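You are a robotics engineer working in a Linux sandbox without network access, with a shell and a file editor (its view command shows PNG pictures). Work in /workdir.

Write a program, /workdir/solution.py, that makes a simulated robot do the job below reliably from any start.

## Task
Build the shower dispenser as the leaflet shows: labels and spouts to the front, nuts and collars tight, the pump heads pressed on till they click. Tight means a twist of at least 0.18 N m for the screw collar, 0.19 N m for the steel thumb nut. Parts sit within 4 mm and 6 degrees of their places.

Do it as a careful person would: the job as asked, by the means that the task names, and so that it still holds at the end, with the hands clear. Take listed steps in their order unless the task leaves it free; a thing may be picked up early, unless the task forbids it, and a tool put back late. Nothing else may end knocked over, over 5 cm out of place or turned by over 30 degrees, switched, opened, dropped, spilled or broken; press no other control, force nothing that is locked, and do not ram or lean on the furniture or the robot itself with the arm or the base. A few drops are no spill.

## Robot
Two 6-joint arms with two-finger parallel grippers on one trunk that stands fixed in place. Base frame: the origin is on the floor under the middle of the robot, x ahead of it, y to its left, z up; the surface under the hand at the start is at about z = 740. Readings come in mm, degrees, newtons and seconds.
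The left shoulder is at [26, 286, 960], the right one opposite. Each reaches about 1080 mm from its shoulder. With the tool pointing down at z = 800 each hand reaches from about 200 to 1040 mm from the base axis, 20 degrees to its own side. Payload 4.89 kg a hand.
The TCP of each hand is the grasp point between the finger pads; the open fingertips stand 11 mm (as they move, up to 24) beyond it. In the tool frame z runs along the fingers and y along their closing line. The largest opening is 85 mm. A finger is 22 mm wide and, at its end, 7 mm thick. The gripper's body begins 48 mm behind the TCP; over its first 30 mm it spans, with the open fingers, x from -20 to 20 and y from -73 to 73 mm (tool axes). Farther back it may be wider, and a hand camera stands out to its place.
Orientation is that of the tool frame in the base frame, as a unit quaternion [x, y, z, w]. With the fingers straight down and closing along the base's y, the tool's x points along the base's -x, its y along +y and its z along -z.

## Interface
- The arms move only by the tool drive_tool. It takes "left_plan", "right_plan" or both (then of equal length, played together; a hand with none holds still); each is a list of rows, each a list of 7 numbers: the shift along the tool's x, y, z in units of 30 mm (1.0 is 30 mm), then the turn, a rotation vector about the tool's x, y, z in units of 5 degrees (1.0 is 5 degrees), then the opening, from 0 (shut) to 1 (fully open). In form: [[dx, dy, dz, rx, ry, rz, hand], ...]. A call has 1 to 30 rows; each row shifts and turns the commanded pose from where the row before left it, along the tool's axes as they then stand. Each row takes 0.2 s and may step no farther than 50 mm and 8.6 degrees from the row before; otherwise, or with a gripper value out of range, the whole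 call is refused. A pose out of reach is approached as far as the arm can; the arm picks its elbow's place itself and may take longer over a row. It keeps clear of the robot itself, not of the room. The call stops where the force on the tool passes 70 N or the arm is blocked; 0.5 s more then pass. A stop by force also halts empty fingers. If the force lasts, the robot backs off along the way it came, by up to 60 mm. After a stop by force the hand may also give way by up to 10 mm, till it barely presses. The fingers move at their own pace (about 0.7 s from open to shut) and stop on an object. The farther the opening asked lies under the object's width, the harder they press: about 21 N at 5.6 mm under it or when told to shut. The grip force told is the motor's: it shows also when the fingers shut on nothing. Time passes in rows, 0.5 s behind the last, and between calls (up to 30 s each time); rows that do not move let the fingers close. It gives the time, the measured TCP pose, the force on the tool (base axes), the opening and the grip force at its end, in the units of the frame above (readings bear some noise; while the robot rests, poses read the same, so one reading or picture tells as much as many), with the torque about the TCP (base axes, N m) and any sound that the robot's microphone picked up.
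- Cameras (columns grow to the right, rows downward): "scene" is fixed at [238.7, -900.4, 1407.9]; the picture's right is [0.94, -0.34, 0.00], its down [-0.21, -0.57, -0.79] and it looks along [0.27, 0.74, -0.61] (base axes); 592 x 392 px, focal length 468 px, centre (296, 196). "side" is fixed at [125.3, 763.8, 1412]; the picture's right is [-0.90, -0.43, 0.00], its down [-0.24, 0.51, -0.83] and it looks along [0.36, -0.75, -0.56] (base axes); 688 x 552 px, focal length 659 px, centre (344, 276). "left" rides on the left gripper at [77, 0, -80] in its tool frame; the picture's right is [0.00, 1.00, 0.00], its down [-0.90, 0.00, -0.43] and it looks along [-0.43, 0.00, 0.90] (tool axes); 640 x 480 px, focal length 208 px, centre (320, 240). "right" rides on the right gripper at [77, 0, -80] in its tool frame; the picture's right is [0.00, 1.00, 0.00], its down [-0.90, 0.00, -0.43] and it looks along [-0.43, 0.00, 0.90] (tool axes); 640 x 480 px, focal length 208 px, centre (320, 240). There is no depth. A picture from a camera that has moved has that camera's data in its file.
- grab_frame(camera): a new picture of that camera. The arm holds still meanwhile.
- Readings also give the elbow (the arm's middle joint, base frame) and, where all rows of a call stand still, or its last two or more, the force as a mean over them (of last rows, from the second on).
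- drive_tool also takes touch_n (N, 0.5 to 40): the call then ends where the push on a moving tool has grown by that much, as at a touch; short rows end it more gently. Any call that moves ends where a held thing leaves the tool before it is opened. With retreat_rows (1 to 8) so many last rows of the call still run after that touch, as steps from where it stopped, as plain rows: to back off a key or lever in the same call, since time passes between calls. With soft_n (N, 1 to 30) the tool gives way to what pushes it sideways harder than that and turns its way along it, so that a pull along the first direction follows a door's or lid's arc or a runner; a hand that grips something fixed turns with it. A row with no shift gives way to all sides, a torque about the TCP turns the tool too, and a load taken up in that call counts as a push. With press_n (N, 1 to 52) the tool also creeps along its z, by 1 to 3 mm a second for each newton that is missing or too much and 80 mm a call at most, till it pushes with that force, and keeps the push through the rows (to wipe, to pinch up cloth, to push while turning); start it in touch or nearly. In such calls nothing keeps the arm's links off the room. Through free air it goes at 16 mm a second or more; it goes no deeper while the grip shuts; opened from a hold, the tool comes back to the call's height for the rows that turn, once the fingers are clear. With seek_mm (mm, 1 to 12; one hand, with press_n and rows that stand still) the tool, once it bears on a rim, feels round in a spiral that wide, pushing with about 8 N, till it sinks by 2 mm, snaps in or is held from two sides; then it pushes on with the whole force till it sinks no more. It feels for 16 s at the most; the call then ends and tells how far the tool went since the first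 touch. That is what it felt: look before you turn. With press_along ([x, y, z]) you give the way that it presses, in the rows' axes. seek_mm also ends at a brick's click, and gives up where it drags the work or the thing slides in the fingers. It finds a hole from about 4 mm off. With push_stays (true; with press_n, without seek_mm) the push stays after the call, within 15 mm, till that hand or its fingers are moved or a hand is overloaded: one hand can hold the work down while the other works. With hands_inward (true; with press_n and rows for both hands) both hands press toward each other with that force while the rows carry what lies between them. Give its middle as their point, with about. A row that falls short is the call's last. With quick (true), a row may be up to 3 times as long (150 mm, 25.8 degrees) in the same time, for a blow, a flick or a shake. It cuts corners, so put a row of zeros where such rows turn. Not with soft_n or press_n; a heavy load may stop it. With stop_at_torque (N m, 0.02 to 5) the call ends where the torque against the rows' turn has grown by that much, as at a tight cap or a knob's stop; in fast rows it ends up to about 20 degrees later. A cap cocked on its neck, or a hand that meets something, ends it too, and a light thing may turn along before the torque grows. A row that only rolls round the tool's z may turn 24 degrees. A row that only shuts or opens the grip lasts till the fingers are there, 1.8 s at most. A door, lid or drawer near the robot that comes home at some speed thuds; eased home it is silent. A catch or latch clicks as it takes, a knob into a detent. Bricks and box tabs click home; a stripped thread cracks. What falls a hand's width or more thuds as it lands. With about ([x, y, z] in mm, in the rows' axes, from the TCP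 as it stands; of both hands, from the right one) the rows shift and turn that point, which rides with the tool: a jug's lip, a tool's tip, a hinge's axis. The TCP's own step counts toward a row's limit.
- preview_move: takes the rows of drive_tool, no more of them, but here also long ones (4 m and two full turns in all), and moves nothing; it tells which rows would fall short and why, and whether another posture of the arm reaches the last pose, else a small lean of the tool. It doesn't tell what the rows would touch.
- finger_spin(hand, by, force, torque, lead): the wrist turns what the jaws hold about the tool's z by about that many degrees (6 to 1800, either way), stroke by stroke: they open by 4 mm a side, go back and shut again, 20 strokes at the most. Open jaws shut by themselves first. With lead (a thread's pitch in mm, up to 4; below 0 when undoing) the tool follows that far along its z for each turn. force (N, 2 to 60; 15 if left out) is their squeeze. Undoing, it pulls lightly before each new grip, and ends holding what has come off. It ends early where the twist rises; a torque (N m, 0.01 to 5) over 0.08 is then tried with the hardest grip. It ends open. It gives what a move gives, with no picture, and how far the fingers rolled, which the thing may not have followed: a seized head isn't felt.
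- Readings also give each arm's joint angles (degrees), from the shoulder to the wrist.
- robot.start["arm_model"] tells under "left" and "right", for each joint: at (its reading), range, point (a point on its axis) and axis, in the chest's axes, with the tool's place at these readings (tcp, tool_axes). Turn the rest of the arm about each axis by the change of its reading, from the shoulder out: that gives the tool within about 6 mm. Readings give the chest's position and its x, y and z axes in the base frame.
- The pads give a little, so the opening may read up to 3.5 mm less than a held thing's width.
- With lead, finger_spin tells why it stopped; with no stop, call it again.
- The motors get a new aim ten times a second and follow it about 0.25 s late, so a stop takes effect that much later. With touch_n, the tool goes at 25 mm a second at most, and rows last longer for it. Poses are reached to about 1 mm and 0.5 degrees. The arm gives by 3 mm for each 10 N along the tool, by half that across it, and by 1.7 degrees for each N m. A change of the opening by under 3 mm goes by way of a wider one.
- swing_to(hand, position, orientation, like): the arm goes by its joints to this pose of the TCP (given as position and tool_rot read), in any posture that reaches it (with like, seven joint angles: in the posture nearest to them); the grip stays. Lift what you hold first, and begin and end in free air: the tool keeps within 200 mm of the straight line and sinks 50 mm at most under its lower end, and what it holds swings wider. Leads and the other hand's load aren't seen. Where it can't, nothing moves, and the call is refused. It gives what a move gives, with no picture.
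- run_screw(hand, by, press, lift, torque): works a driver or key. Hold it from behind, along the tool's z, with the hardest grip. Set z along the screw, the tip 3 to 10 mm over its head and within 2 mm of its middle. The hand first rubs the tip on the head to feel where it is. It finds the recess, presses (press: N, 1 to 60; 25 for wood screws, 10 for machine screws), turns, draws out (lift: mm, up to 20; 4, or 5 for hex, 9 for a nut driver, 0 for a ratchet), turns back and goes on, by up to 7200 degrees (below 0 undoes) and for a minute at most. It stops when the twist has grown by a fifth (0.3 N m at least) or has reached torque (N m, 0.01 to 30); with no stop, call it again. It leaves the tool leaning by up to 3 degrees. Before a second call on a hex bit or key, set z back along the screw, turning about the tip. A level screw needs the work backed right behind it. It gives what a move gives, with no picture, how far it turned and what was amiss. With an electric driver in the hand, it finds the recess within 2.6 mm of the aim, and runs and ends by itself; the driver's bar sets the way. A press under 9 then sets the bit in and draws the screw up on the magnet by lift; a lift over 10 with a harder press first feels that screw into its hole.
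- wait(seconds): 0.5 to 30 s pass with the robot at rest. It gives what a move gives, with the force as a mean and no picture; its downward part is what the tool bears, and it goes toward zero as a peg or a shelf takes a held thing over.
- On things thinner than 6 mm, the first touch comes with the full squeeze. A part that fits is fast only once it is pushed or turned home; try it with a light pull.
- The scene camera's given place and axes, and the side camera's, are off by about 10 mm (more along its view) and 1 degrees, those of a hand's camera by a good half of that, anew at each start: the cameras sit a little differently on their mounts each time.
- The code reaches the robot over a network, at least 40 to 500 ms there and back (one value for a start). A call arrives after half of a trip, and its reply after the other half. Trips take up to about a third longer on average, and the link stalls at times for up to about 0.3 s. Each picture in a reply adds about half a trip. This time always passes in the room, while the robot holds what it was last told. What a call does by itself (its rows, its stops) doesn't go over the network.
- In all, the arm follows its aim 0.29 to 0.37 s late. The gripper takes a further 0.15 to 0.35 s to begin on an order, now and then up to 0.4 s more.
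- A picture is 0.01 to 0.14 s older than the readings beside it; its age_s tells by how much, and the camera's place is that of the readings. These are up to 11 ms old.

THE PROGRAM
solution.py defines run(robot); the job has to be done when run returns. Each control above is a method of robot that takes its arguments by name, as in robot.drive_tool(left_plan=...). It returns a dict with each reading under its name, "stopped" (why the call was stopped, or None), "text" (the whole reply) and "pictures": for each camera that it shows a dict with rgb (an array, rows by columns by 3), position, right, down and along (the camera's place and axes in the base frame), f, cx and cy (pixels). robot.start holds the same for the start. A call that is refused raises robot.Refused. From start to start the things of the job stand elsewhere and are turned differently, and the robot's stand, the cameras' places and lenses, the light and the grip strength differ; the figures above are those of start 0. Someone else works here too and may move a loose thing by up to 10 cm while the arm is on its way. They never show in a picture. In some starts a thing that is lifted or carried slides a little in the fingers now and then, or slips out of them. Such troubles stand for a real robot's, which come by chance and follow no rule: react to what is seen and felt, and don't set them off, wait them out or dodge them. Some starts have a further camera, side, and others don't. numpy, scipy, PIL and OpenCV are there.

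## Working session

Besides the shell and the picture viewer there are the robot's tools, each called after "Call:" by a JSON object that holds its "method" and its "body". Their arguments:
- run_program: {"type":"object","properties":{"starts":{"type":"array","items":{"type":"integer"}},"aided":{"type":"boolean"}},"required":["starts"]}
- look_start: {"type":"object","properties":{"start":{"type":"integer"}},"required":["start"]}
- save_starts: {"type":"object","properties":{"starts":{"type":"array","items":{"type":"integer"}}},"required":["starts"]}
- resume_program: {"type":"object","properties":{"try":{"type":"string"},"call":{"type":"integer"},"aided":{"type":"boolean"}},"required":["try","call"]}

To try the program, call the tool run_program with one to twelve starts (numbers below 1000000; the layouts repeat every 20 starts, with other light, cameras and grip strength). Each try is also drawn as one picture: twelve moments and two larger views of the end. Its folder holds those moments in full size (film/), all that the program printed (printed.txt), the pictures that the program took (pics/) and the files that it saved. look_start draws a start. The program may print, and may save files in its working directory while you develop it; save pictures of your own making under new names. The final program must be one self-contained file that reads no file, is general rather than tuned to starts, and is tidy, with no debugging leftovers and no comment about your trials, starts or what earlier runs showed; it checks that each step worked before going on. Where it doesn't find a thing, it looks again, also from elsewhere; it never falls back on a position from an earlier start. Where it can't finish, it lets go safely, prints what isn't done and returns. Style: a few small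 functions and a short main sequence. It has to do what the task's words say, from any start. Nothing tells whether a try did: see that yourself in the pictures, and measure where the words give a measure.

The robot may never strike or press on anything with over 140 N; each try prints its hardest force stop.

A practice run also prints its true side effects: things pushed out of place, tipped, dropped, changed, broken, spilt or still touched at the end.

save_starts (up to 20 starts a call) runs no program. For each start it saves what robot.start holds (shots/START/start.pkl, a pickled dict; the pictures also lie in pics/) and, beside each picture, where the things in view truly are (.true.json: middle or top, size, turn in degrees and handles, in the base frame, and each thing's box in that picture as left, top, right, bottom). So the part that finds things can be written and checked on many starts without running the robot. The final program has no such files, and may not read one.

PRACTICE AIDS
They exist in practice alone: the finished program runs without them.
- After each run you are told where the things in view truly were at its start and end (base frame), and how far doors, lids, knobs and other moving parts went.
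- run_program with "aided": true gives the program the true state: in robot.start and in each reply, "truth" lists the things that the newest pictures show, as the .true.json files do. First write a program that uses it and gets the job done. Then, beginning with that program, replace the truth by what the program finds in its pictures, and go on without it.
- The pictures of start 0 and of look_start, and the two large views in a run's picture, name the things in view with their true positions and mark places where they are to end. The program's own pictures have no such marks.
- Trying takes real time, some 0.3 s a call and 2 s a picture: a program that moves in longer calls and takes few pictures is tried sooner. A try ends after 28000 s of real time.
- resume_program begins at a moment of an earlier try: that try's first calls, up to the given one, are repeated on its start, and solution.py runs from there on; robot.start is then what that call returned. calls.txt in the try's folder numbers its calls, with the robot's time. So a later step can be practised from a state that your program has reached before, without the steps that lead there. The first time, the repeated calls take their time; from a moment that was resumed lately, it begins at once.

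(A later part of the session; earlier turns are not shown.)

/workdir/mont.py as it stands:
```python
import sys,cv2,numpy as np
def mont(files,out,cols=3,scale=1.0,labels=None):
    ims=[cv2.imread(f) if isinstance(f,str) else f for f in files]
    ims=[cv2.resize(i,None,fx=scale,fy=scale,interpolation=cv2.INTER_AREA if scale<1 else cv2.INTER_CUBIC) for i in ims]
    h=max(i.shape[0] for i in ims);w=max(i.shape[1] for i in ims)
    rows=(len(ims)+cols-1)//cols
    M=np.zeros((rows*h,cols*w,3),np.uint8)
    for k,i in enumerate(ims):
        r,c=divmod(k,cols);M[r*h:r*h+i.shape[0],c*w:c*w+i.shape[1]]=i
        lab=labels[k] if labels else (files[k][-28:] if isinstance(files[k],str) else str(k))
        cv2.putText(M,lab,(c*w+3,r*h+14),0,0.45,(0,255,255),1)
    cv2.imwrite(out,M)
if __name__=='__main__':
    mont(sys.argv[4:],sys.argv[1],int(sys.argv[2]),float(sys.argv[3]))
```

View /workdir/v/a.png

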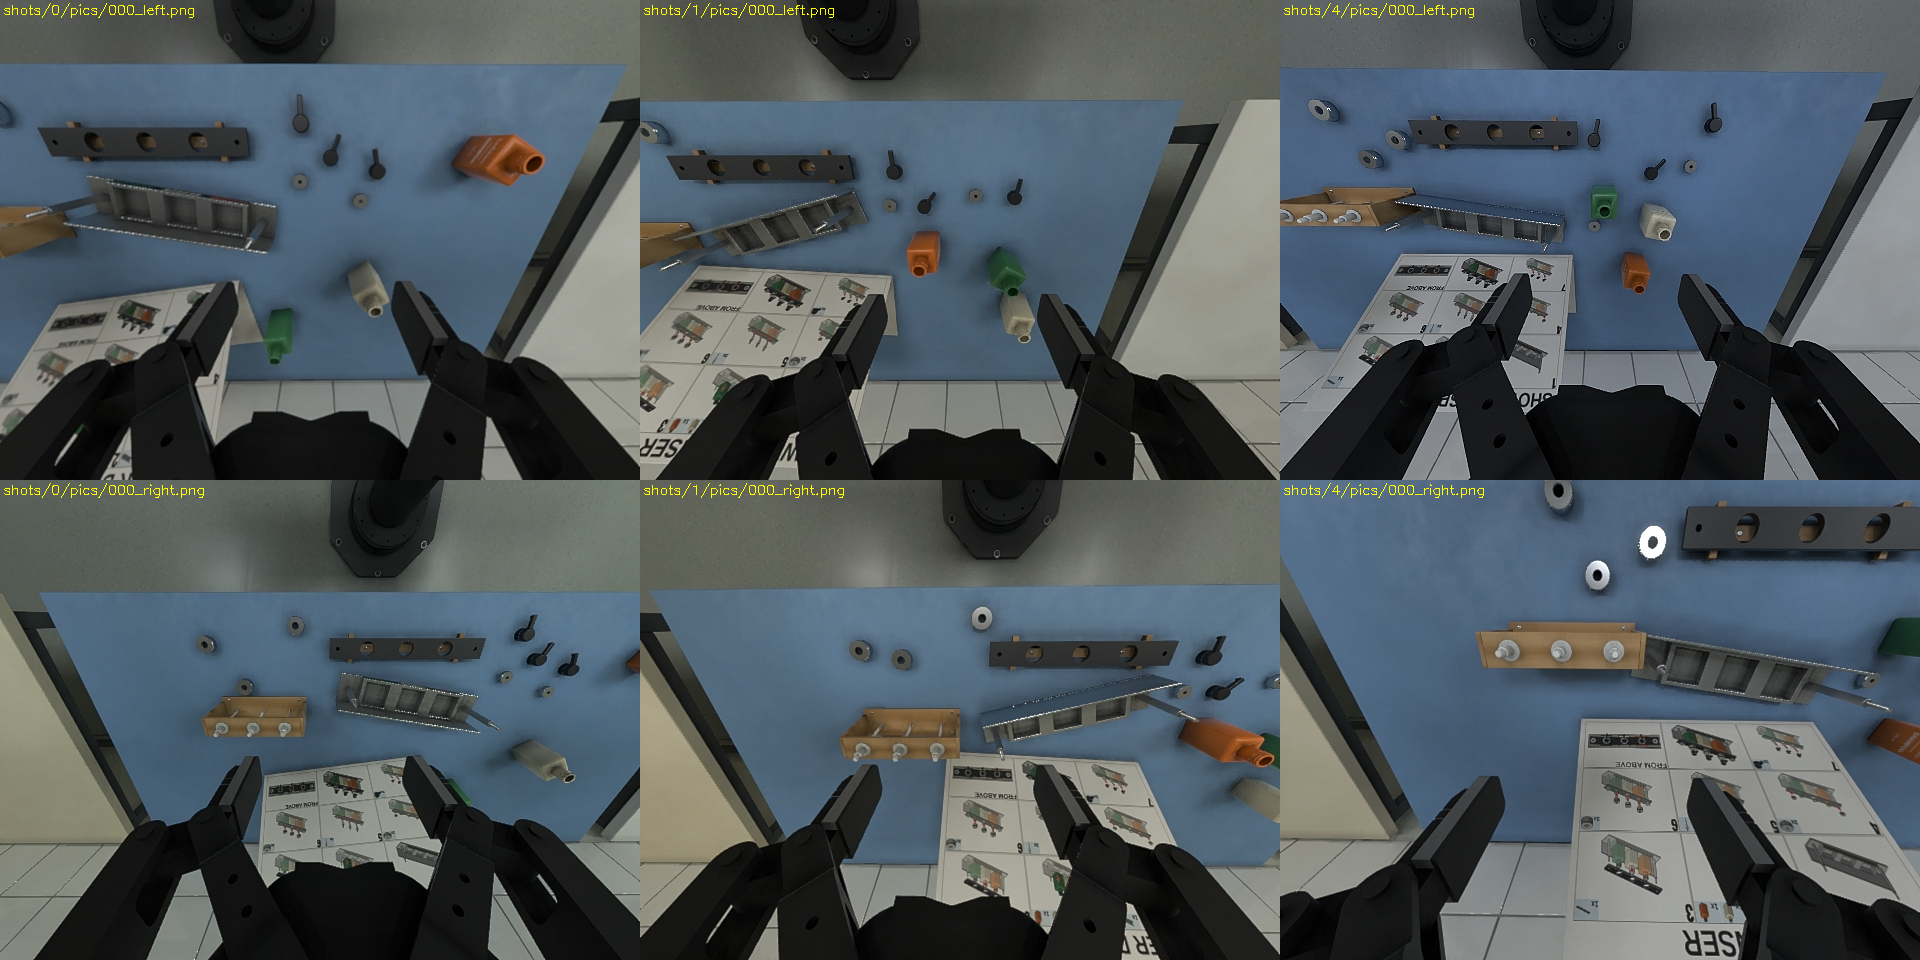

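```bash
cd /workdir; cat > geo.py <<'E'
import numpy as np,json,pickle
def cam(f):
    c=json.load(open(f)); return {k:(np.array(v) if isinstance(v,list) else v) for k,v in c.items()}
def ray(c,u,v):
    d=c['along']+c['right']*(u-c['cx'])/c['f']+c['down']*(v-c['cy'])/c['f']; return d/np.linalg.norm(d)
def hit(c,u,v,z):
    d=ray(c,u,v); return c['position']+d*(z-c['position'][2])/d[2]
def proj(c,p):
    d=np.asarray(p,float)-c['position']; w=d@c['along']
    return np.stack([c['cx']+c['f']*(d@c['right'])/w,c['cy']+c['f']*(d@c['down'])/w],-1)
def tri(obs):
    A=np.zeros((3,3));b=np.zeros(3)
    for c,u,v in obs:
        d=ray(c,u,v);M=np.eye(3)-np.outer(d,d);A+=M;b+=M@c['position']
    return np.linalg.solve(A,b)
E
python3 -c "
from geo import *
s=cam('shots/0/pics/000_scene.json');d=cam('shots/0/pics/000_side.json')
print(hit(s,478,253,745),hit(s,352,152,745))
print(tri([(s,413,47),(d,120,133)]))
s=cam('shots/1/pics/000_scene.json');d=cam('shots/1/pics/000_side.json')
print(hit(d,(856-619)/.9,210/.9,745),hit(d,(1025-619)/.9,206/.9,745))
print(tri([(s,1126-592,152),(d,(841-619)/.9,88/.9)]))
"
```

```text
[ 811.70718704 -392.75469432  745.        ] [737.24441612  36.38645007 745.        ]
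[ 868.92510861   26.61788378 1012.62966429]
[745.79028622 230.30317615 745.        ] [ 717.58350073 -179.51939553  745.        ]
[906.03354933 219.77358127 988.62213195]
```

```bash
cd /workdir; cat > lib0.py <<'E'
import numpy as np, cv2, json, pickle
from scipy.spatial.transform import Rotation as Rot
DOWN=np.diag([-1.,1,-1])
def Rz(a): return Rot.from_euler('z',a,degrees=True).as_matrix()
def Ry(a): return Rot.from_euler('y',a,degrees=True).as_matrix()
def Rx(a): return Rot.from_euler('x',a,degrees=True).as_matrix()
class Arm:
    def __init__(s,robot,name):
        s.r=robot;s.n=name;s.take(robot.start);s.g=1.0 if s.w>80 else 0.0
    def take(s,r):
        s.last=r;s.p=np.array(r[s.n+'_position'],float);s.R=Rot.from_quat(r[s.n+'_tool_rot']).as_matrix();s.w=r[s.n+'_gripper_width']
        s.f=np.array(r[s.n+'_ft_force']);s.t=np.array(r[s.n+'_torque']);s.gf=r[s.n+'_grasp_force']
    def rows(s,p0,R0,p1,R1,g,step=45,turn=8):
        rv=Rot.from_matrix(R0.T@R1).as_rotvec(degrees=True)
        n=int(max(1,np.ceil(np.linalg.norm(p1-p0)/step),np.ceil(np.linalg.norm(rv)/turn)))
        out=[];R=R0
        for i in range(n):
            out.append([*(R.T@(p1-p0)/n/30),*(rv/n/5),g]);R=R@Rot.from_rotvec(rv/n,degrees=True).as_matrix()
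        return out
    def drive(s,rows,verbose=False,**k):
        for i in range(0,len(rows),30):
            r=s.r.drive_tool(**{s.n+'_plan':[[float(x) for x in q] for q in rows[i:i+30]]},**k);s.take(r)
            if verbose: print(r['text'])
            if r['stopped']: print('STOP',r['stopped']);break
        return r
    def go(s,p,R=None,g=None,step=45,turn=8,hold=0,**k):
        if g is not None: s.g=g
        R=s.R if R is None else R;p=np.array(p,float)
        r=s.drive(s.rows(s.p,s.R,p,R,s.g,step,turn)+[[0]*6+[s.g]]*hold,**k)
        print(s.n,'go',p.round(1),'err',(s.p-p).round(1),np.round(Rot.from_matrix(s.R@R.T).as_rotvec(degrees=True),2),'F',s.f,'w',s.w,'t',r['time'],list(r['pictures']))
        return r
    def grip(s,g,**k):
        s.g=g;r=s.drive([[0]*6+[g]],**k);print(s.n,'grip',g,'w',s.w,s.gf,'F',s.f,s.t,'p',s.p);return r
    def snap(s,name=None):
        r=s.r.grab_frame(camera=s.n);return r['pictures'][s.n]
E
cat lib0.py > solution.py; cat >> solution.py <<'E'
def run(robot):
    L=Arm(robot,'left');A=Arm(robot,'right')
    L.go([450,450,1100])
    bl=np.array([737,36,745.]);br=np.array([812,-393,745.]);u=(br-bl)/np.linalg.norm(br-bl)
    h=np.cross([0,0,1],u);h*=np.sign(h[0])
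    up=h*np.sin(np.radians(30))+np.array([0,0,1])*np.cos(np.radians(30));n=np.cross(u,up);n*=-np.sign(n[0])
    yaw=np.degrees(np.arctan2(h[1],h[0]))
    R=Rz(yaw)@Ry(-40)@DOWN
    A.go([600,-170,1050],R,verbose=True)
    def view(a,b,d):
        c=bl+u*a+up*b+n*d
        A.go(c-R@np.array([77,0,-80]),R);A.snap()
    view(215,170,260)
    for b in (230,150,75):
        for a in (75,215,355):
            view(a,b,165)
    print(A.snap().keys())
E
```

```text
(no output)
```

Call:
{"method": "run_program", "body": {"starts": [0], "aided": true}}

```text
start 0: the program ran to its end; ended at 28 s after 23 calls; force stops 0; side effects: none; picture: runs/003_start0/film.png
truly, at the start (base frame, mm): dispenser bracket middle [574.0, -76.0, 799.0], turned -100.0 degrees; orange shampoo bottle middle [487.0, 412.0, 796.0], turned -27.0 degrees; pump middle [599.0, -340.0, 809.0], turned -90.0 degrees; cream conditioner bottle middle [715.0, 253.0, 796.0], turned 126.0 degrees; pump middle [599.0, -400.0, 809.0], turned -90.0 degrees; green body wash bottle middle [837.0, 77.0, 796.0], turned 8.0 degrees; pump middle [599.0, -460.0, 809.0], turned -90.0 degrees; lock bar middle [464.0, -100.0, 756.0], turned -90.0 degrees; screw collar middle [422.0, -319.0, 749.0], turned -62.0 degrees; pump head middle [427.0, 134.0, 750.0], turned -89.0 degrees; screw collar middle [544.0, -436.0, 749.0], turned -85.0 degrees; pump head middle [476.0, 184.0, 750.0], turned -110.0 degrees; screw collar middle [456.0, -501.0, 749.0], turned -122.0 degrees; pump head middle [497.0, 254.0, 750.0], turned -75.0 degrees; steel thumb nut middle [524.0, 130.0, 747.0], turned -73.0 degrees; steel thumb nut middle [557.0, 234.0, 747.0], turned 7.0 degrees
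truly, at the end (base frame, mm): dispenser bracket middle [574.0, -76.0, 799.0], turned -100.0 degrees; orange shampoo bottle middle [487.0, 412.0, 796.0], turned -27.0 degrees; pump middle [599.0, -340.0, 809.0], turned -90.0 degrees; cream conditioner bottle middle [715.0, 253.0, 796.0], turned 126.0 degrees; pump middle [599.0, -400.0, 809.0], turned -90.0 degrees; green body wash bottle middle [837.0, 77.0, 796.0], turned 8.0 degrees; pump middle [599.0, -460.0, 809.0], turned -90.0 degrees; lock bar middle [464.0, -100.0, 756.0], turned -90.0 degrees; screw collar middle [422.0, -319.0, 749.0], turned -62.0 degrees; pump head middle [427.0, 134.0, 750.0], turned -89.0 degrees; screw collar middle [544.0, -436.0, 749.0], turned -85.0 degrees; pump head middle [476.0, 184.0, 750.0], turned -110.0 degrees; screw collar middle [456.0, -501.0, 749.0], turned -122.0 degrees; pump head middle [497.0, 254.0, 750.0], turned -75.0 degrees; steel thumb nut middle [524.0, 130.0, 747.0], turned -73.0 degrees; steel thumb nut middle [557.0, 234.0, 747.0], turned 7.0 degrees
left go [ 450.  450. 1100.] err [ 0.8 -1.3  0.8] [-0.23 -0.23  0.  ] F [ 0.  -0.7  0.9] w 85.0 t 2.2 []
time: 4.2
left_position: [450.9, 448.9, 1100.7]
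left_tool_rot: [0.0, 1.0, 0.0, 0.0]
left_ft_force: [-0.3, 0.3, -0.1]
left_torque: [0.02, -0.03, 0.0]
left_gripper_width: 85.0
left_grasp_force: 0.1
left_joint angles: [-24.3, -16.8, 0.0, 110.3, 93.5, 90.0, -24.2]
left_elbow: [-45.8, 362.7, 1367.5]
right_position: [600.5, -170.6, 1050.9]
right_tool_rot: [-0.081, 0.936, 0.03, 0.341]
right_ft_force: [-0.4, -0.4, 0.0]
right_torque: [0.01, 0.02, -0.04]
right_gripper_width: 85.2
right_grasp_force: 0.1
right_joint angles: [12.4, 2.7, 0.0, 120.2, 163.0, 91.5, 1.9]
right_elbow: [79.1, -410.0, 1386.1]
right joints allow a turn about the tool's z of: [170.0, -170.0]
chest position: [0.1, 0.1, 960.0]
chest axes: [[1.0, 0.0, 0.0], [0.0, 1.0, 0.0], [0.0, 0.0, 1.0]]
right go [ 600. -170. 1050.] err [ 0.5 -0.6  0.9] [ 0.06 -0.03 -0.01] F [-0.4 -0.4  0. ] w 85.2 t 4.2 []
right go [ 744.7 -180.9 1010.4] err [ 0.3  0.2 -1. ] [ 0.06 -0.03 -0.01] F [0.2 0.5 0.2] w 85.2 t 5.7 []
right go [ 831.2  -23.7 1014.9] err [ 0.2 -1.2  1.3] [-0.15 -0.16 -0.09] F [-0.2  0.5  0.2] w 85.2 t 8.3 []
right go [ 855.3 -161.6 1014.9] err [-0.2  1.6 -2. ] [ 0.04  0.22 -0.01] F [-0.1  0.2 -0.5] w 85.2 t 10.8 []
right go [ 879.4 -299.5 1014.9] err [-0.9  1.4  0.8] [0.1  0.23 0.14] F [ 0.8  0.3 -0.3] w 85.2 t 12.4 []
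right go [791.8 -30.6 945.6] err [ 2.3 -1.8 -0.3] [ 0.03 -0.18  0.11] F [0.1 0.5 0.4] w 85.2 t 15.6 []
right go [ 815.9 -168.5  945.6] err [-1.2  0.5  0.1] [ 0.03 -0.18  0.11] F [0.8 0.3 0.1] w 85.2 t 18.1 []
right go [ 840.  -306.4  945.6] err [-0.7 -0.2 -0.8] [-0.26 -0.06 -0.12] F [-0.2 -0.1  0.3] w 85.2 t 19.8 []
right go [754.9 -37.  880.7] err [2.8 1.3 2.1] [-0.24  0.09 -0.24] F [-0.1  0.5  0.5] w 85.2 t 22.9 []
right go [ 779.  -174.9  880.7] err [ 1.  -1.3  1.8] [ 0.14 -0.02 -0.22] F [0.9 0.6 1. ] w 85.2 t 24.7 []
right go [ 803.1 -312.8  880.7] err [ 0.1  2.4 -7.9] [ 0.2  -0.02  0.29] F [-0.3  1.1 -0.9] w 85.2 t 27.2 []
dict_keys(['position', 'right', 'down', 'along', 'f', 'cx', 'cy', 'age_s', 'rgb'])
```

```bash
cd /workdir; ls runs/003_start0 runs/003_start0/pics; cat runs/003_start0/calls.txt | head -8; python3 - <<'E'
import cv2,glob
from mont import mont
fs=sorted(glob.glob('runs/003_start0/pics/*right.png'))[1:]
ims=[cv2.rotate(cv2.imread(f),cv2.ROTATE_180) for f in fs]
cv2.imwrite('v/a.png',cv2.resize(ims[0],None,fx=2,fy=2,interpolation=cv2.INTER_CUBIC))
mont([i[140:400,140:500] for i in ims[1:10]],'v/b.png',3,1.8)
E
```

```text
runs/003_start0:
calls.txt
film
film.png
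pics
printed.txt
solution.py

runs/003_start0/pics:
000_left.json
000_left.png
000_right.json
000_right.png
000_scene.json
000_scene.png
000_side.json
000_side.png
005_right.json
005_right.png
007_right.json
007_right.png
010_right.json
010_right.png
012_right.json
012_right.png
014_right.json
014_right.png
017_right.json
017_right.png
019_right.json
019_right.png
021_right.json
021_right.png
024_right.json
024_right.png
026_right.json
026_right.png
027_right.json
027_right.png
1 2.2 s drive_tool
2 4.2 s drive_tool
3 5.7 s drive_tool
4 5.8 s grab_frame
5 8.3 s drive_tool
6 8.3 s grab_frame
7 10.8 s drive_tool
8 10.9 s grab_frame
```

View /workdir/v/a.png

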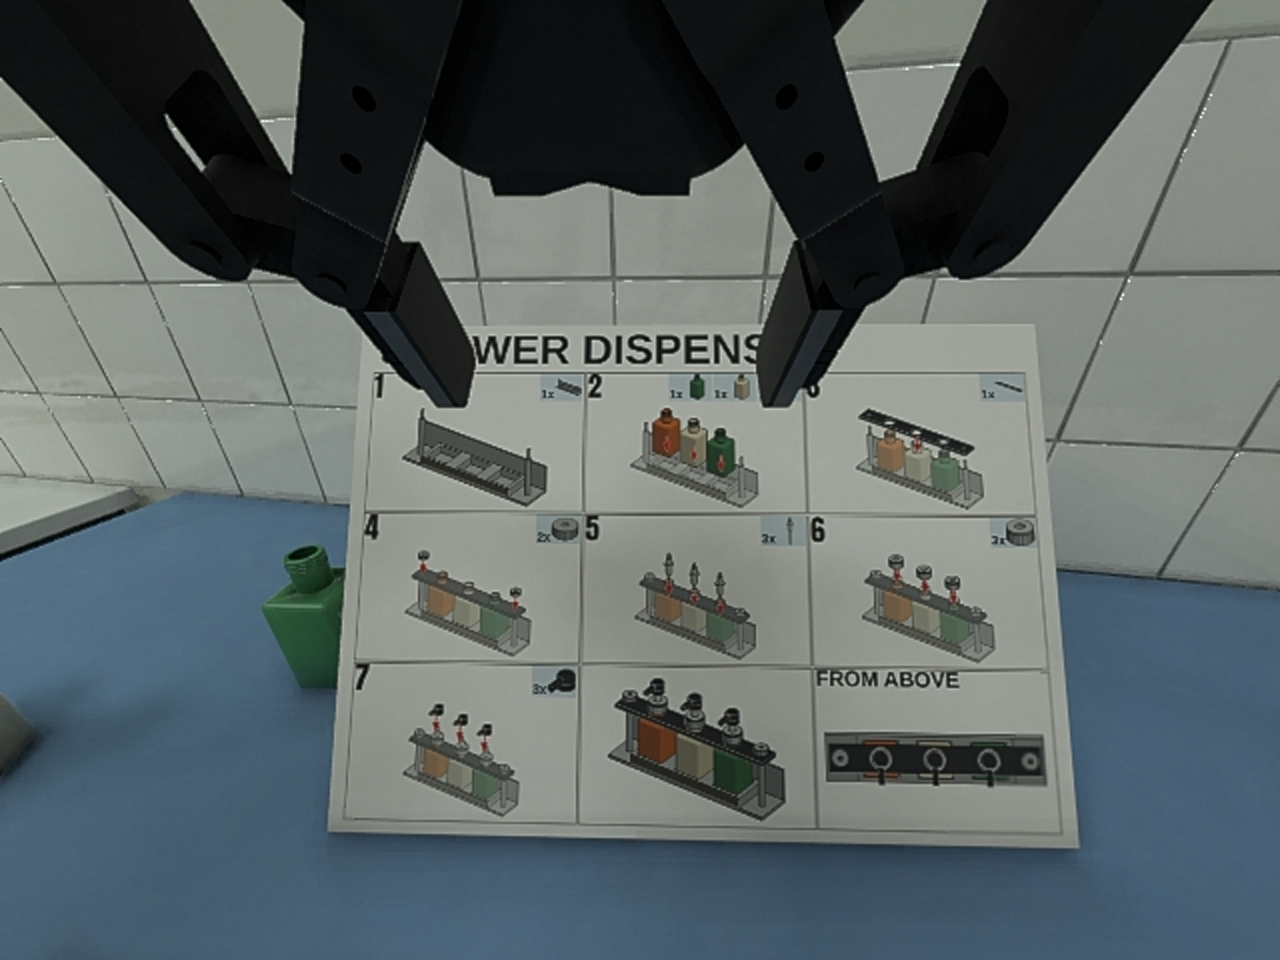

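View /workdir/v/b.png

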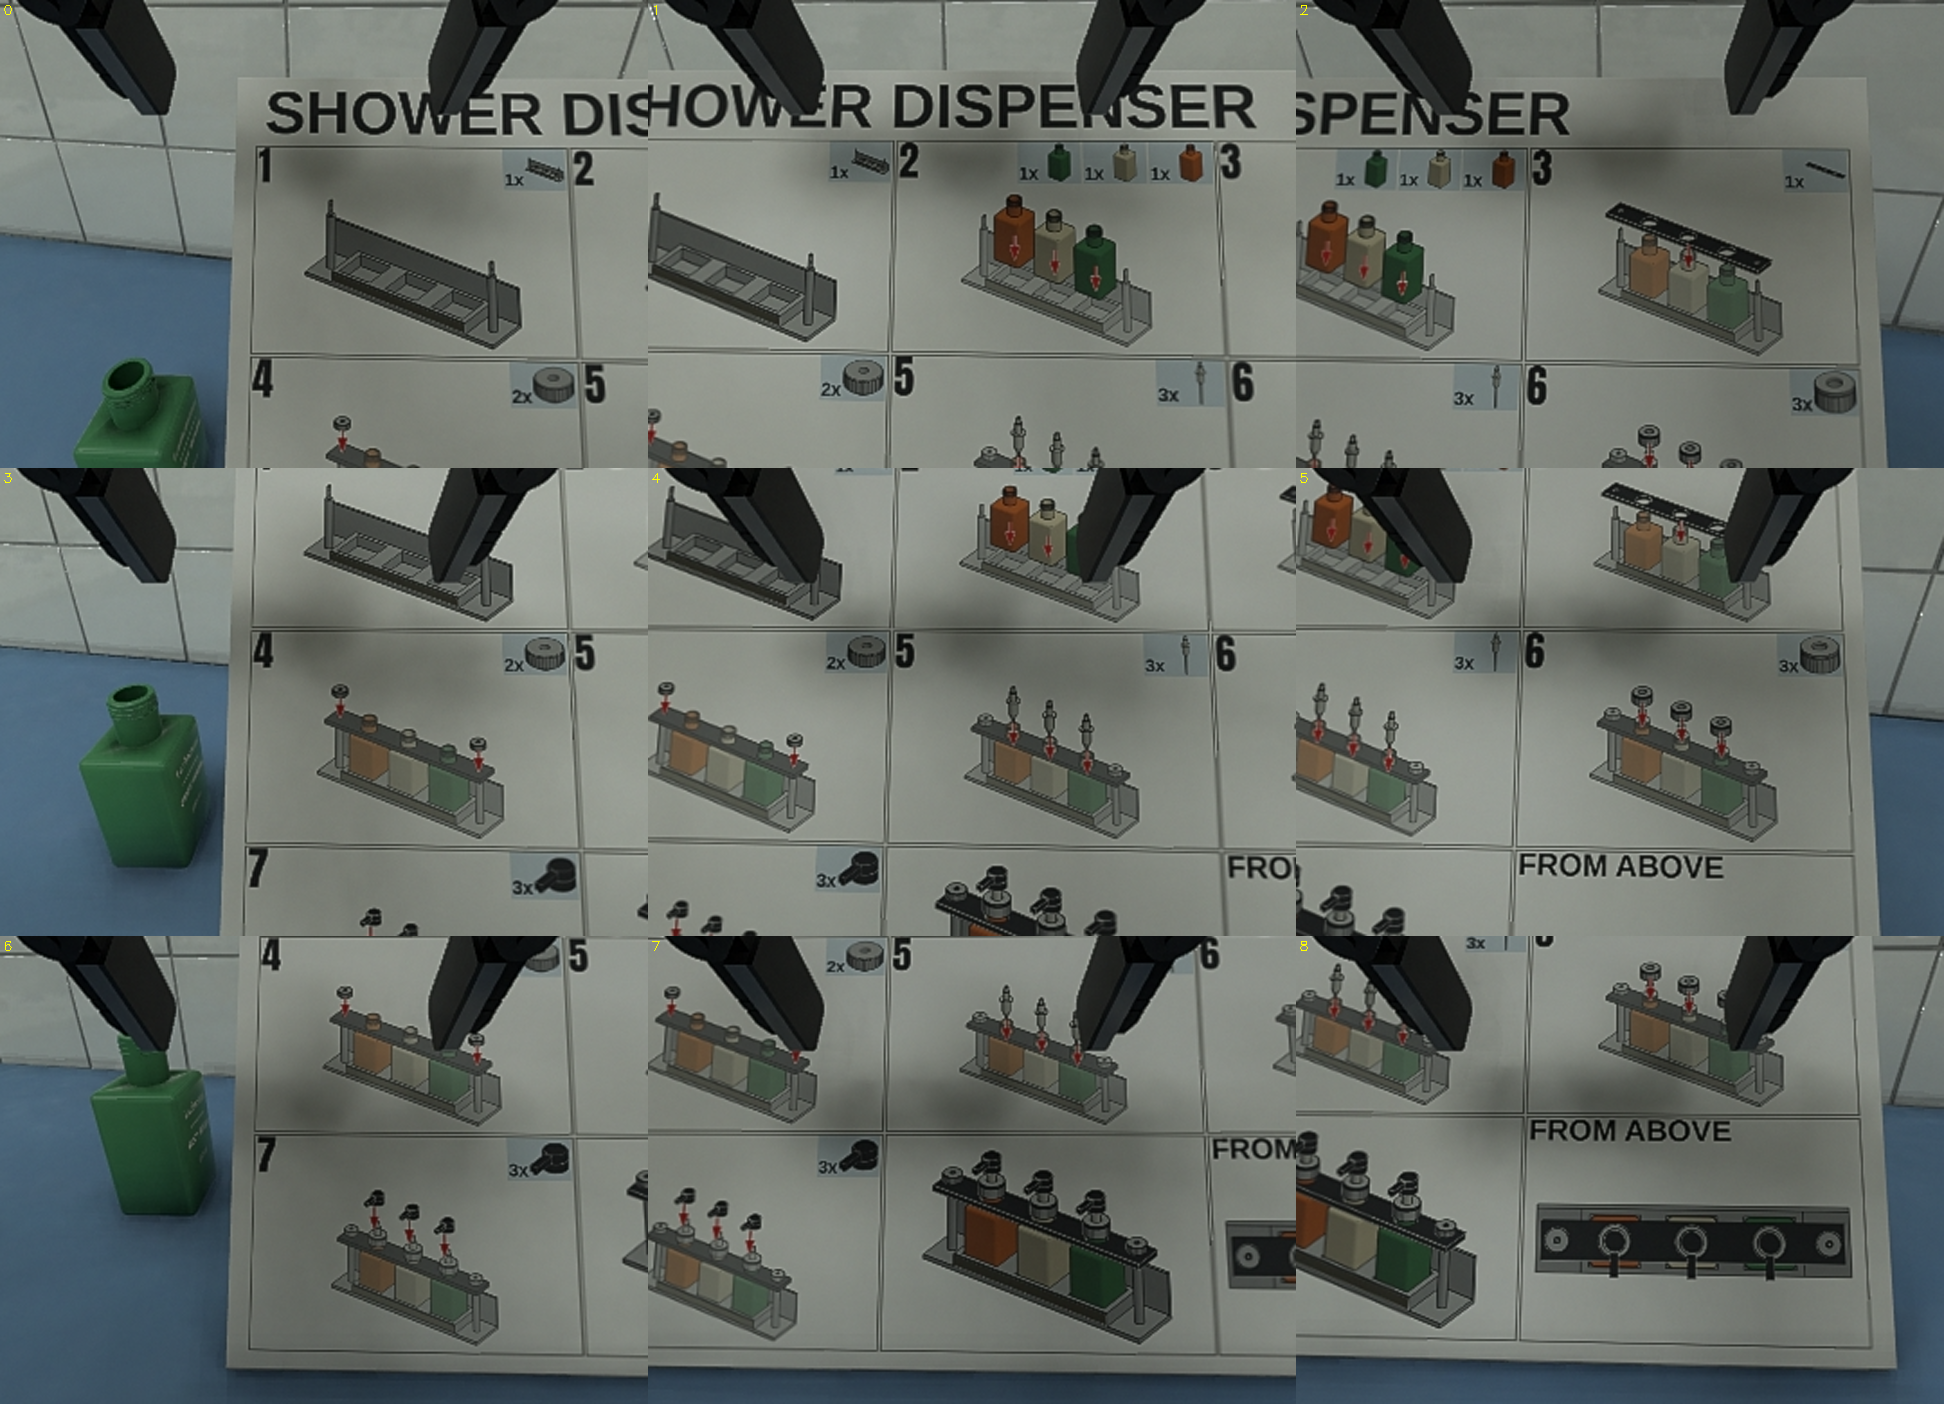

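View /workdir/runs/003_start0/film.png

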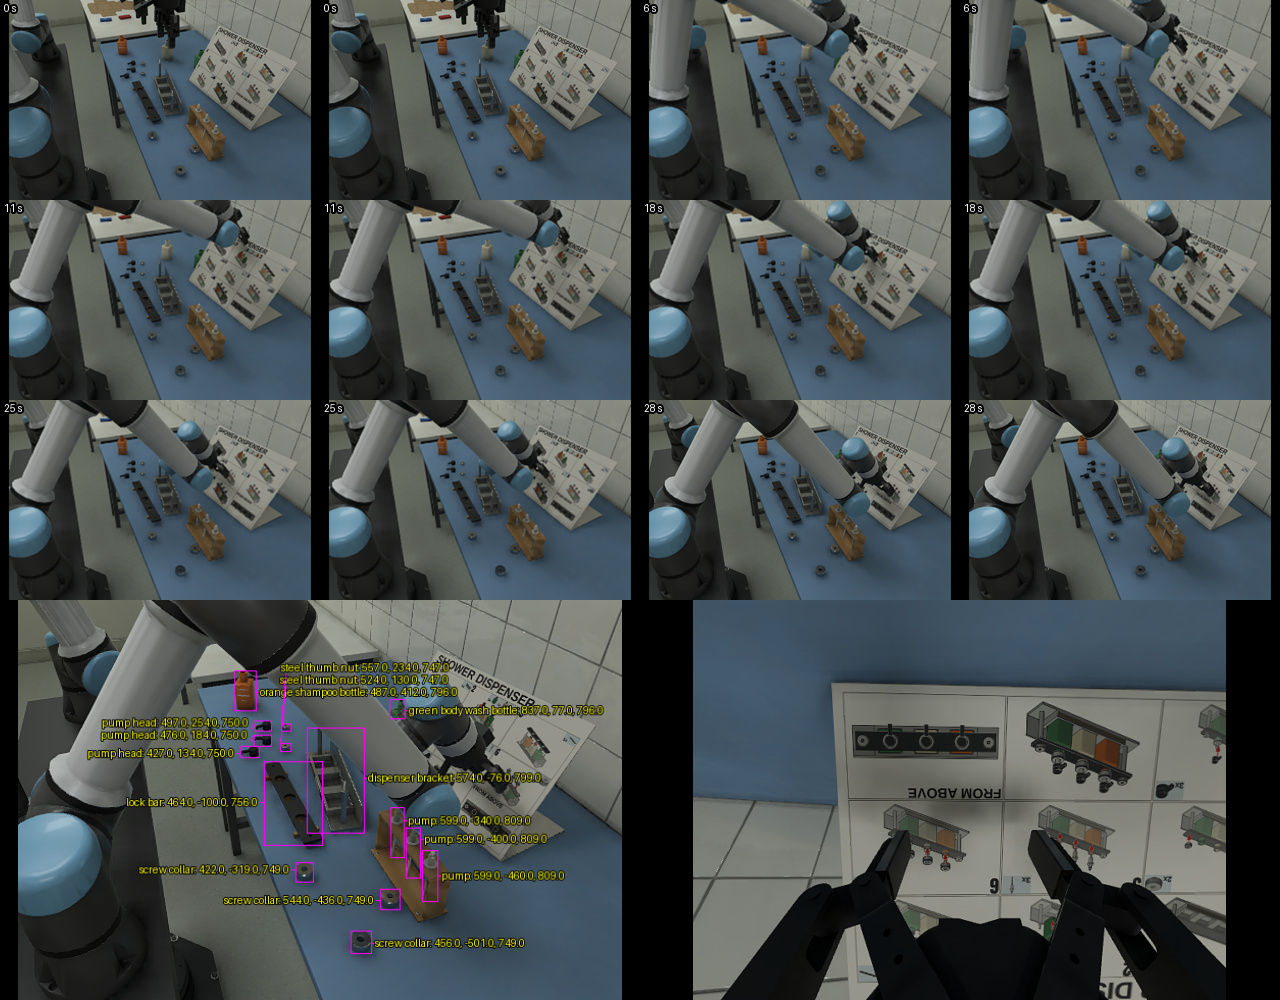

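```bash
cd /workdir; cat lib0.py > solution.py; cat >> solution.py <<'E'
def run(robot):
    L=Arm(robot,'left');A=Arm(robot,'right')
    def rep(a,tag): print(tag,a.p,Rot.from_matrix(a.R@DOWN.T).as_rotvec(degrees=True).round(2),a.last['time'],a.last[a.n+'_tool_rot'])
    rep(L,'start')
    for k in range(3):
        L.drive([[0,0,0,0,0,0,1]]);rep(L,'zero')
    for k in range(3):
        L.drive([[0,1,0,0,0,0,1]]*3);rep(L,'+90y')
        L.drive([[0,0,0,0,0,0,1]]);rep(L,'zero')
        L.drive([[0,-1,0,0,0,0,1]]*3+[[0,0,0,0,0,0,1]]*2);rep(L,'-90y hold')
        L.drive([[0,0,0,0,0,0,1]]);rep(L,'zero')
    for k in range(4):
        L.drive([[0,0.01,0,0,0,0,1]]);rep(L,'+0.3y')
    for k in range(4):
        L.drive([[0,-0.02,0,0,0,0,1]]);rep(L,'-0.6y')
    for k in range(4):
        L.drive([[0,0,0,0,0,0.05,1]]);rep(L,'rot .25')
    def view(a,p,yaw=0,tilt=0):
        a.go(p,Rz(yaw)@Ry(-tilt)@DOWN);pic=a.snap();print('  cam',pic['position'],a.R.T@(pic['position']-a.p),a.R.T@pic['along'],a.R.T@pic['right'])
    A.go([500,-450,1000])
    view(L,[574,-76,920],-10)
    view(L,[574,-76,890],-10,25)
    view(L,[597,56,885],-10,0)
    view(L,[464,-100,820],0)
    view(L,[464,0,790],0)
    view(L,[476,184,790],0)
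    view(L,[524,130,780],0)
    view(L,[476,184,785],80,30)
    view(L,[500,300,900],60)
    view(L,[487,412,880],60)
    view(L,[500,300,1000],0)
    view(A,[599,-400,900],0)
    view(A,[585,-400,890],0,35)
    view(A,[456,-501,900],0)
    view(A,[456,-501,785],0)
    view(A,[456,-501,785],0,35)
    A.grip(0.5);A.snap();A.grip(0.25);A.snap();A.grip(0);A.snap()
E
```

```text
(no output)
```

Call:
{"method": "run_program", "body": {"starts": [0]}}

```text
start 0: the program ran to its end; ended at 65 s after 66 calls; force stops 0; side effects: none; picture: runs/004_start0/film.png
truly, at the start (base frame, mm): dispenser bracket middle [574.0, -76.0, 799.0], turned -100.0 degrees; orange shampoo bottle middle [487.0, 412.0, 796.0], turned -27.0 degrees; pump middle [599.0, -340.0, 809.0], turned -90.0 degrees; cream conditioner bottle middle [715.0, 253.0, 796.0], turned 126.0 degrees; pump middle [599.0, -400.0, 809.0], turned -90.0 degrees; green body wash bottle middle [837.0, 77.0, 796.0], turned 8.0 degrees; pump middle [599.0, -460.0, 809.0], turned -90.0 degrees; lock bar middle [464.0, -100.0, 756.0], turned -90.0 degrees; screw collar middle [422.0, -319.0, 749.0], turned -62.0 degrees; pump head middle [427.0, 134.0, 750.0], turned -89.0 degrees; screw collar middle [544.0, -436.0, 749.0], turned -85.0 degrees; pump head middle [476.0, 184.0, 750.0], turned -110.0 degrees; screw collar middle [456.0, -501.0, 749.0], turned -122.0 degrees; pump head middle [497.0, 254.0, 750.0], turned -75.0 degrees; steel thumb nut middle [524.0, 130.0, 747.0], turned -73.0 degrees; steel thumb nut middle [557.0, 234.0, 747.0], turned 7.0 degrees
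truly, at the end (base frame, mm): dispenser bracket middle [574.0, -76.0, 799.0], turned -100.0 degrees; orange shampoo bottle middle [487.0, 412.0, 796.0], turned -27.0 degrees; pump middle [599.0, -340.0, 809.0], turned -90.0 degrees; cream conditioner bottle middle [715.0, 253.0, 796.0], turned 126.0 degrees; pump middle [599.0, -400.0, 809.0], turned -90.0 degrees; green body wash bottle middle [837.0, 77.0, 796.0], turned 8.0 degrees; pump middle [599.0, -460.0, 809.0], turned -90.0 degrees; lock bar middle [464.0, -100.0, 756.0], turned -90.0 degrees; screw collar middle [422.0, -319.0, 749.0], turned -62.0 degrees; pump head middle [427.0, 134.0, 750.0], turned -89.0 degrees; screw collar middle [544.0, -436.0, 749.0], turned -85.0 degrees; pump head middle [476.0, 184.0, 750.0], turned -110.0 degrees; screw collar middle [456.0, -501.0, 749.0], turned -122.0 degrees; pump head middle [497.0, 254.0, 750.0], turned -75.0 degrees; steel thumb nut middle [524.0, 130.0, 747.0], turned -73.0 degrees; steel thumb nut middle [557.0, 234.0, 747.0], turned 7.0 degrees
908   0.414782   -79.78866996] [-0.43106719  0.00092607  0.90235028] [ 1.14740423e-03  1.00001544e+00 -5.10078843e-04]
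left go [500. 300. 900.] err [-1.  -2.8  2.8] [-0.1  -0.06  0.1 ] F [ 0.2  0.2 -0.1] w 85.0 t 47.1 []
  cam [460.4 231.  982.5] [ 76.70993129   0.32534832 -79.62393227] [-4.29758348e-01  6.10437001e-04  9.02970542e-01] [1.95078195e-03 1.00003038e+00 2.71558447e-04]
left go [487. 412. 880.] err [ 1.5  0.7 -1.5] [ 0.14  0.21 -0.25] F [-0.2  0.2  0.3] w 85.0 t 48.6 []
  cam [449.5 345.9 958.1] [ 77.33085392   0.3870857  -79.61902535] [-0.43121772  0.00116012  0.90222549] [-2.74751375e-04  1.00006314e+00 -1.33431196e-03]
left go [ 500.  300. 1000.] err [ 0.4 -0.2 -2.4] [-0.11  0.   -0.11] F [-0.6 -0.5 -0.4] w 85.0 t 51.1 []
  cam [ 423.   299.8 1077.1] [ 77.3996862   -0.31379937 -79.4996862 ] [-4.29702135e-01  2.65404269e-04  9.03002135e-01] [2.6000006e-03 1.0000006e+00 8.9999940e-04]
right go [ 599. -400.  900.] err [ 0.9 -1.4 -2.5] [-0.46  0.34  0.  ] F [0.6 0.3 0.7] w 85.2 t 52.7 []
  cam [ 522.  -401.   977.7] [ 78.37979541  -0.23972721 -79.7318017 ] [-0.43271689  0.00242252  0.90152946] [ 6.90387640e-04  1.00001282e+00 -2.39588010e-03]
right go [ 585. -400.  890.] err [ 0.6  1.  -0.1] [ 0.29 -0.17 -0.15] F [-0.1  0.2  0.9] w 85.2 t 54.6 []
  cam [ 475.2 -398.6  910.9] [ 78.15692886   0.21782652 -80.75126638] [-4.31842267e-01  7.19098858e-04  9.01941661e-01] [1.59884283e-03 1.00000797e+00 2.58699787e-06]
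right go [ 456. -501.  900.] err [-0.9  2.2 -1.3] [ 0.   -0.34  0.11] F [-0.6 -0.8 -0.4] w 85.2 t 56.4 []
  cam [ 376.3 -498.6  978.2] [ 78.32102879   0.35712103 -79.97136309] [-4.29689552e-01 -5.64789552e-04  9.02994369e-01] [0.00110776 1.00000421 0.00128738]
right go [ 456. -501.  785.] err [-0.2 -1.8  0.2] [0.   0.11 0.11] F [-0.6 -0.1 -0.5] w 85.2 t 58.0 []
  cam [ 377.3 -502.4  865.1] [ 78.65868568   0.55715869 -79.74284131] [-4.30706281e-01 -1.59606281e-04  9.02440394e-01] [1.19839120e-03 1.00000440e+00 8.04398391e-04]
right go [ 456. -501.  785.] err [-0.6 -0.6  0.8] [0.   1.76 0.  ] F [ 1.1  0.4 -0.4] w 85.2 t 59.9 []
  cam [ 345.7 -501.1  810.6] [ 78.15027092   0.5        -80.88056105] [-0.43043009  0.0011      0.90259082] [ 5.62227380e-04  1.00000000e+00 -9.66385209e-04]
right grip 0.5 w 42.1 0.1 F [-0.5  0.1 -0.4] [0.   0.03 0.01] p [ 455.4 -501.5  785.9]
right grip 0.25 w 21.1 0.1 F [-0.2 -0.3 -0.5] [-0.01  0.    0.01] p [ 455.4 -501.5  785.9]
right grip 0 w 0.0 15.4 F [ 0.8 -0.1 -0.6] [0.03 0.   0.  ] p [ 455.4 -501.5  785.9]
```

```bash
cd /workdir; head -34 runs/004_start0/printed.txt; python3 - <<'E'
import cv2,glob
from mont import mont
fs=sorted(glob.glob('runs/004_start0/pics/*.png'))[4:]
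print(fs)
mont(fs[:9],'v/a.png',3,1)
mont(fs[9:],'v/b.png',4,.75)
E
```

```text
start [ 537.6  158.4 1030.1] [0. 0. 0.] 0.0 [0.0, 1.0, 0.0, 0.0]
zero [ 537.6  158.4 1030.1] [0. 0. 0.] 1.6 [0.0, 1.0, 0.0, 0.0]
zero [ 537.6  158.4 1030.2] [0. 0. 0.] 2.5 [0.0, 1.0, 0.0, 0.0]
zero [ 537.6  158.4 1030.2] [0. 0. 0.] 3.4 [0.0, 1.0, 0.0, 0.0]
+90y [ 538.4  247.7 1030.8] [-0.23  0.    0.  ] 4.7 [0.0, 1.0, -0.002, 0.0]
zero [ 538.5  247.4 1030.8] [0. 0. 0.] 5.6 [0.0, 1.0, 0.0, 0.0]
-90y hold [ 538.1  158.7 1030.1] [0. 0. 0.] 7.3 [0.0, 1.0, 0.0, 0.0]
zero [ 538.1  158.9 1030.2] [0. 0. 0.] 8.2 [0.0, 1.0, 0.0, 0.0]
+90y [ 537.8  249.4 1030.9] [-0.23  0.    0.  ] 9.5 [0.0, 1.0, -0.002, 0.0]
zero [ 537.8  249.2 1030.8] [0. 0. 0.] 10.4 [0.0, 1.0, 0.0, 0.0]
-90y hold [ 535.8  158.6 1031.6] [0. 0. 0.] 12.1 [0.0, 1.0, 0.0, 0.0]
zero [ 535.8  158.6 1031.6] [0. 0. 0.] 13.0 [0.0, 1.0, 0.0, 0.0]
+90y [ 538.7  250.4 1026.9] [-0.23  0.    0.  ] 14.3 [0.0, 1.0, -0.002, 0.0]
zero [ 538.6  250.7 1027.1] [0. 0. 0.] 15.2 [0.0, 1.0, 0.0, 0.0]
-90y hold [ 536.4  158.2 1028.2] [0. 0. 0.] 16.9 [0.0, 1.0, 0.0, 0.0]
zero [ 536.3  158.3 1028.2] [0. 0. 0.] 17.9 [0.0, 1.0, 0.0, 0.0]
+0.3y [ 536.2  158.3 1029.3] [0. 0. 0.] 18.8 [0.0, 1.0, 0.0, 0.0]
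+0.3y [ 537.5  158.8 1029.5] [0. 0. 0.] 19.7 [0.0, 1.0, 0.0, 0.0]
+0.3y [ 537.5  158.8 1029.6] [0. 0. 0.] 20.6 [0.0, 1.0, 0.0, 0.0]
+0.3y [ 538.   159.8 1029.3] [0. 0. 0.] 21.5 [0.0, 1.0, 0.0, 0.0]
-0.6y [ 538.   159.7 1029.3] [0. 0. 0.] 22.4 [0.0, 1.0, 0.0, 0.0]
-0.6y [ 537.4  158.7 1029.3] [0. 0. 0.] 23.3 [0.0, 1.0, 0.0, 0.0]
-0.6y [ 537.4  158.8 1029.3] [0. 0. 0.] 24.2 [0.0, 1.0, 0.0, 0.0]
-0.6y [ 537.8  157.6 1029.5] [0. 0. 0.] 25.1 [0.0, 1.0, 0.0, 0.0]
rot .25 [ 537.8  157.7 1029.6] [0. 0. 0.] 26.0 [0.0, 1.0, 0.0, 0.0]
rot .25 [ 537.8  157.7 1029.6] [ 0.    0.   -0.46] 26.9 [0.004, 1.0, 0.0, 0.0]
rot .25 [ 537.1  157.9 1029.4] [ 0.    0.   -0.46] 27.8 [0.004, 1.0, 0.0, 0.0]
rot .25 [ 537.1  157.8 1030.5] [ 0.    0.   -1.03] 28.7 [0.009, 1.0, 0.0, 0.0]
right go [ 500. -450. 1000.] err [-1.  -0.3  2.2] [0.23 0.   0.  ] F [ 1.4 -0.2 -0.4] w 85.2 t 30.4 []
left go [574. -76. 920.] err [ 0.9 -2.7 -2.8] [-0.09  0.24  0.13] F [0.1 0.4 0.1] w 85.0 t 32.4 []
  cam [498.9 -65.5 996.8] [ 77.44084641  -0.20845153 -79.30492957] [-4.32035961e-01  6.54670973e-04  9.01859612e-01] [ 1.12716324e-03  1.00000917e+00 -2.33087190e-04]
left go [574. -76. 890.] err [1.1 1.2 2.1] [ 0.07 -0.29  0.03] F [ 0.3 -0.1 -0.9] w 85.0 t 34.0 []
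  cam [472.  -57.1 931. ] [ 77.98846085  -0.33474117 -79.83606906] [-0.43228439  0.00317078  0.90165116] [ 0.0014759   0.99996312 -0.00283301]
left go [597.  56. 885.] err [-1.2  2.4  2.2] [-0.22  0.13  0.02] F [ 0.9 -0.4  0.5] w 85.0 t 35.7 []
['runs/004_start0/pics/035_left.png', 'runs/004_start0/pics/038_left.png', 'runs/004_start0/pics/040_left.png', 'runs/004_start0/pics/042_left.png', 'runs/004_start0/pics/044_left.png', 'runs/004_start0/pics/047_left.png', 'runs/004_start0/pics/049_left.png', 'runs/004_start0/pics/052_left.png', 'runs/004_start0/pics/054_left.png', 'runs/004_start0/pics/056_left.png', 'runs/004_start0/pics/059_left.png', 'runs/004_start0/pics/061_right.png', 'runs/004_start0/pics/063_right.png', 'runs/004_start0/pics/066_right.png', 'runs/004_start0/pics/068_right.png', 'runs/004_start0/pics/070_right.png', 'runs/004_start0/pics/073_right.png', 'runs/004_start0/pics/075_right.png', 'runs/004_start0/pics/077_right.png']
```

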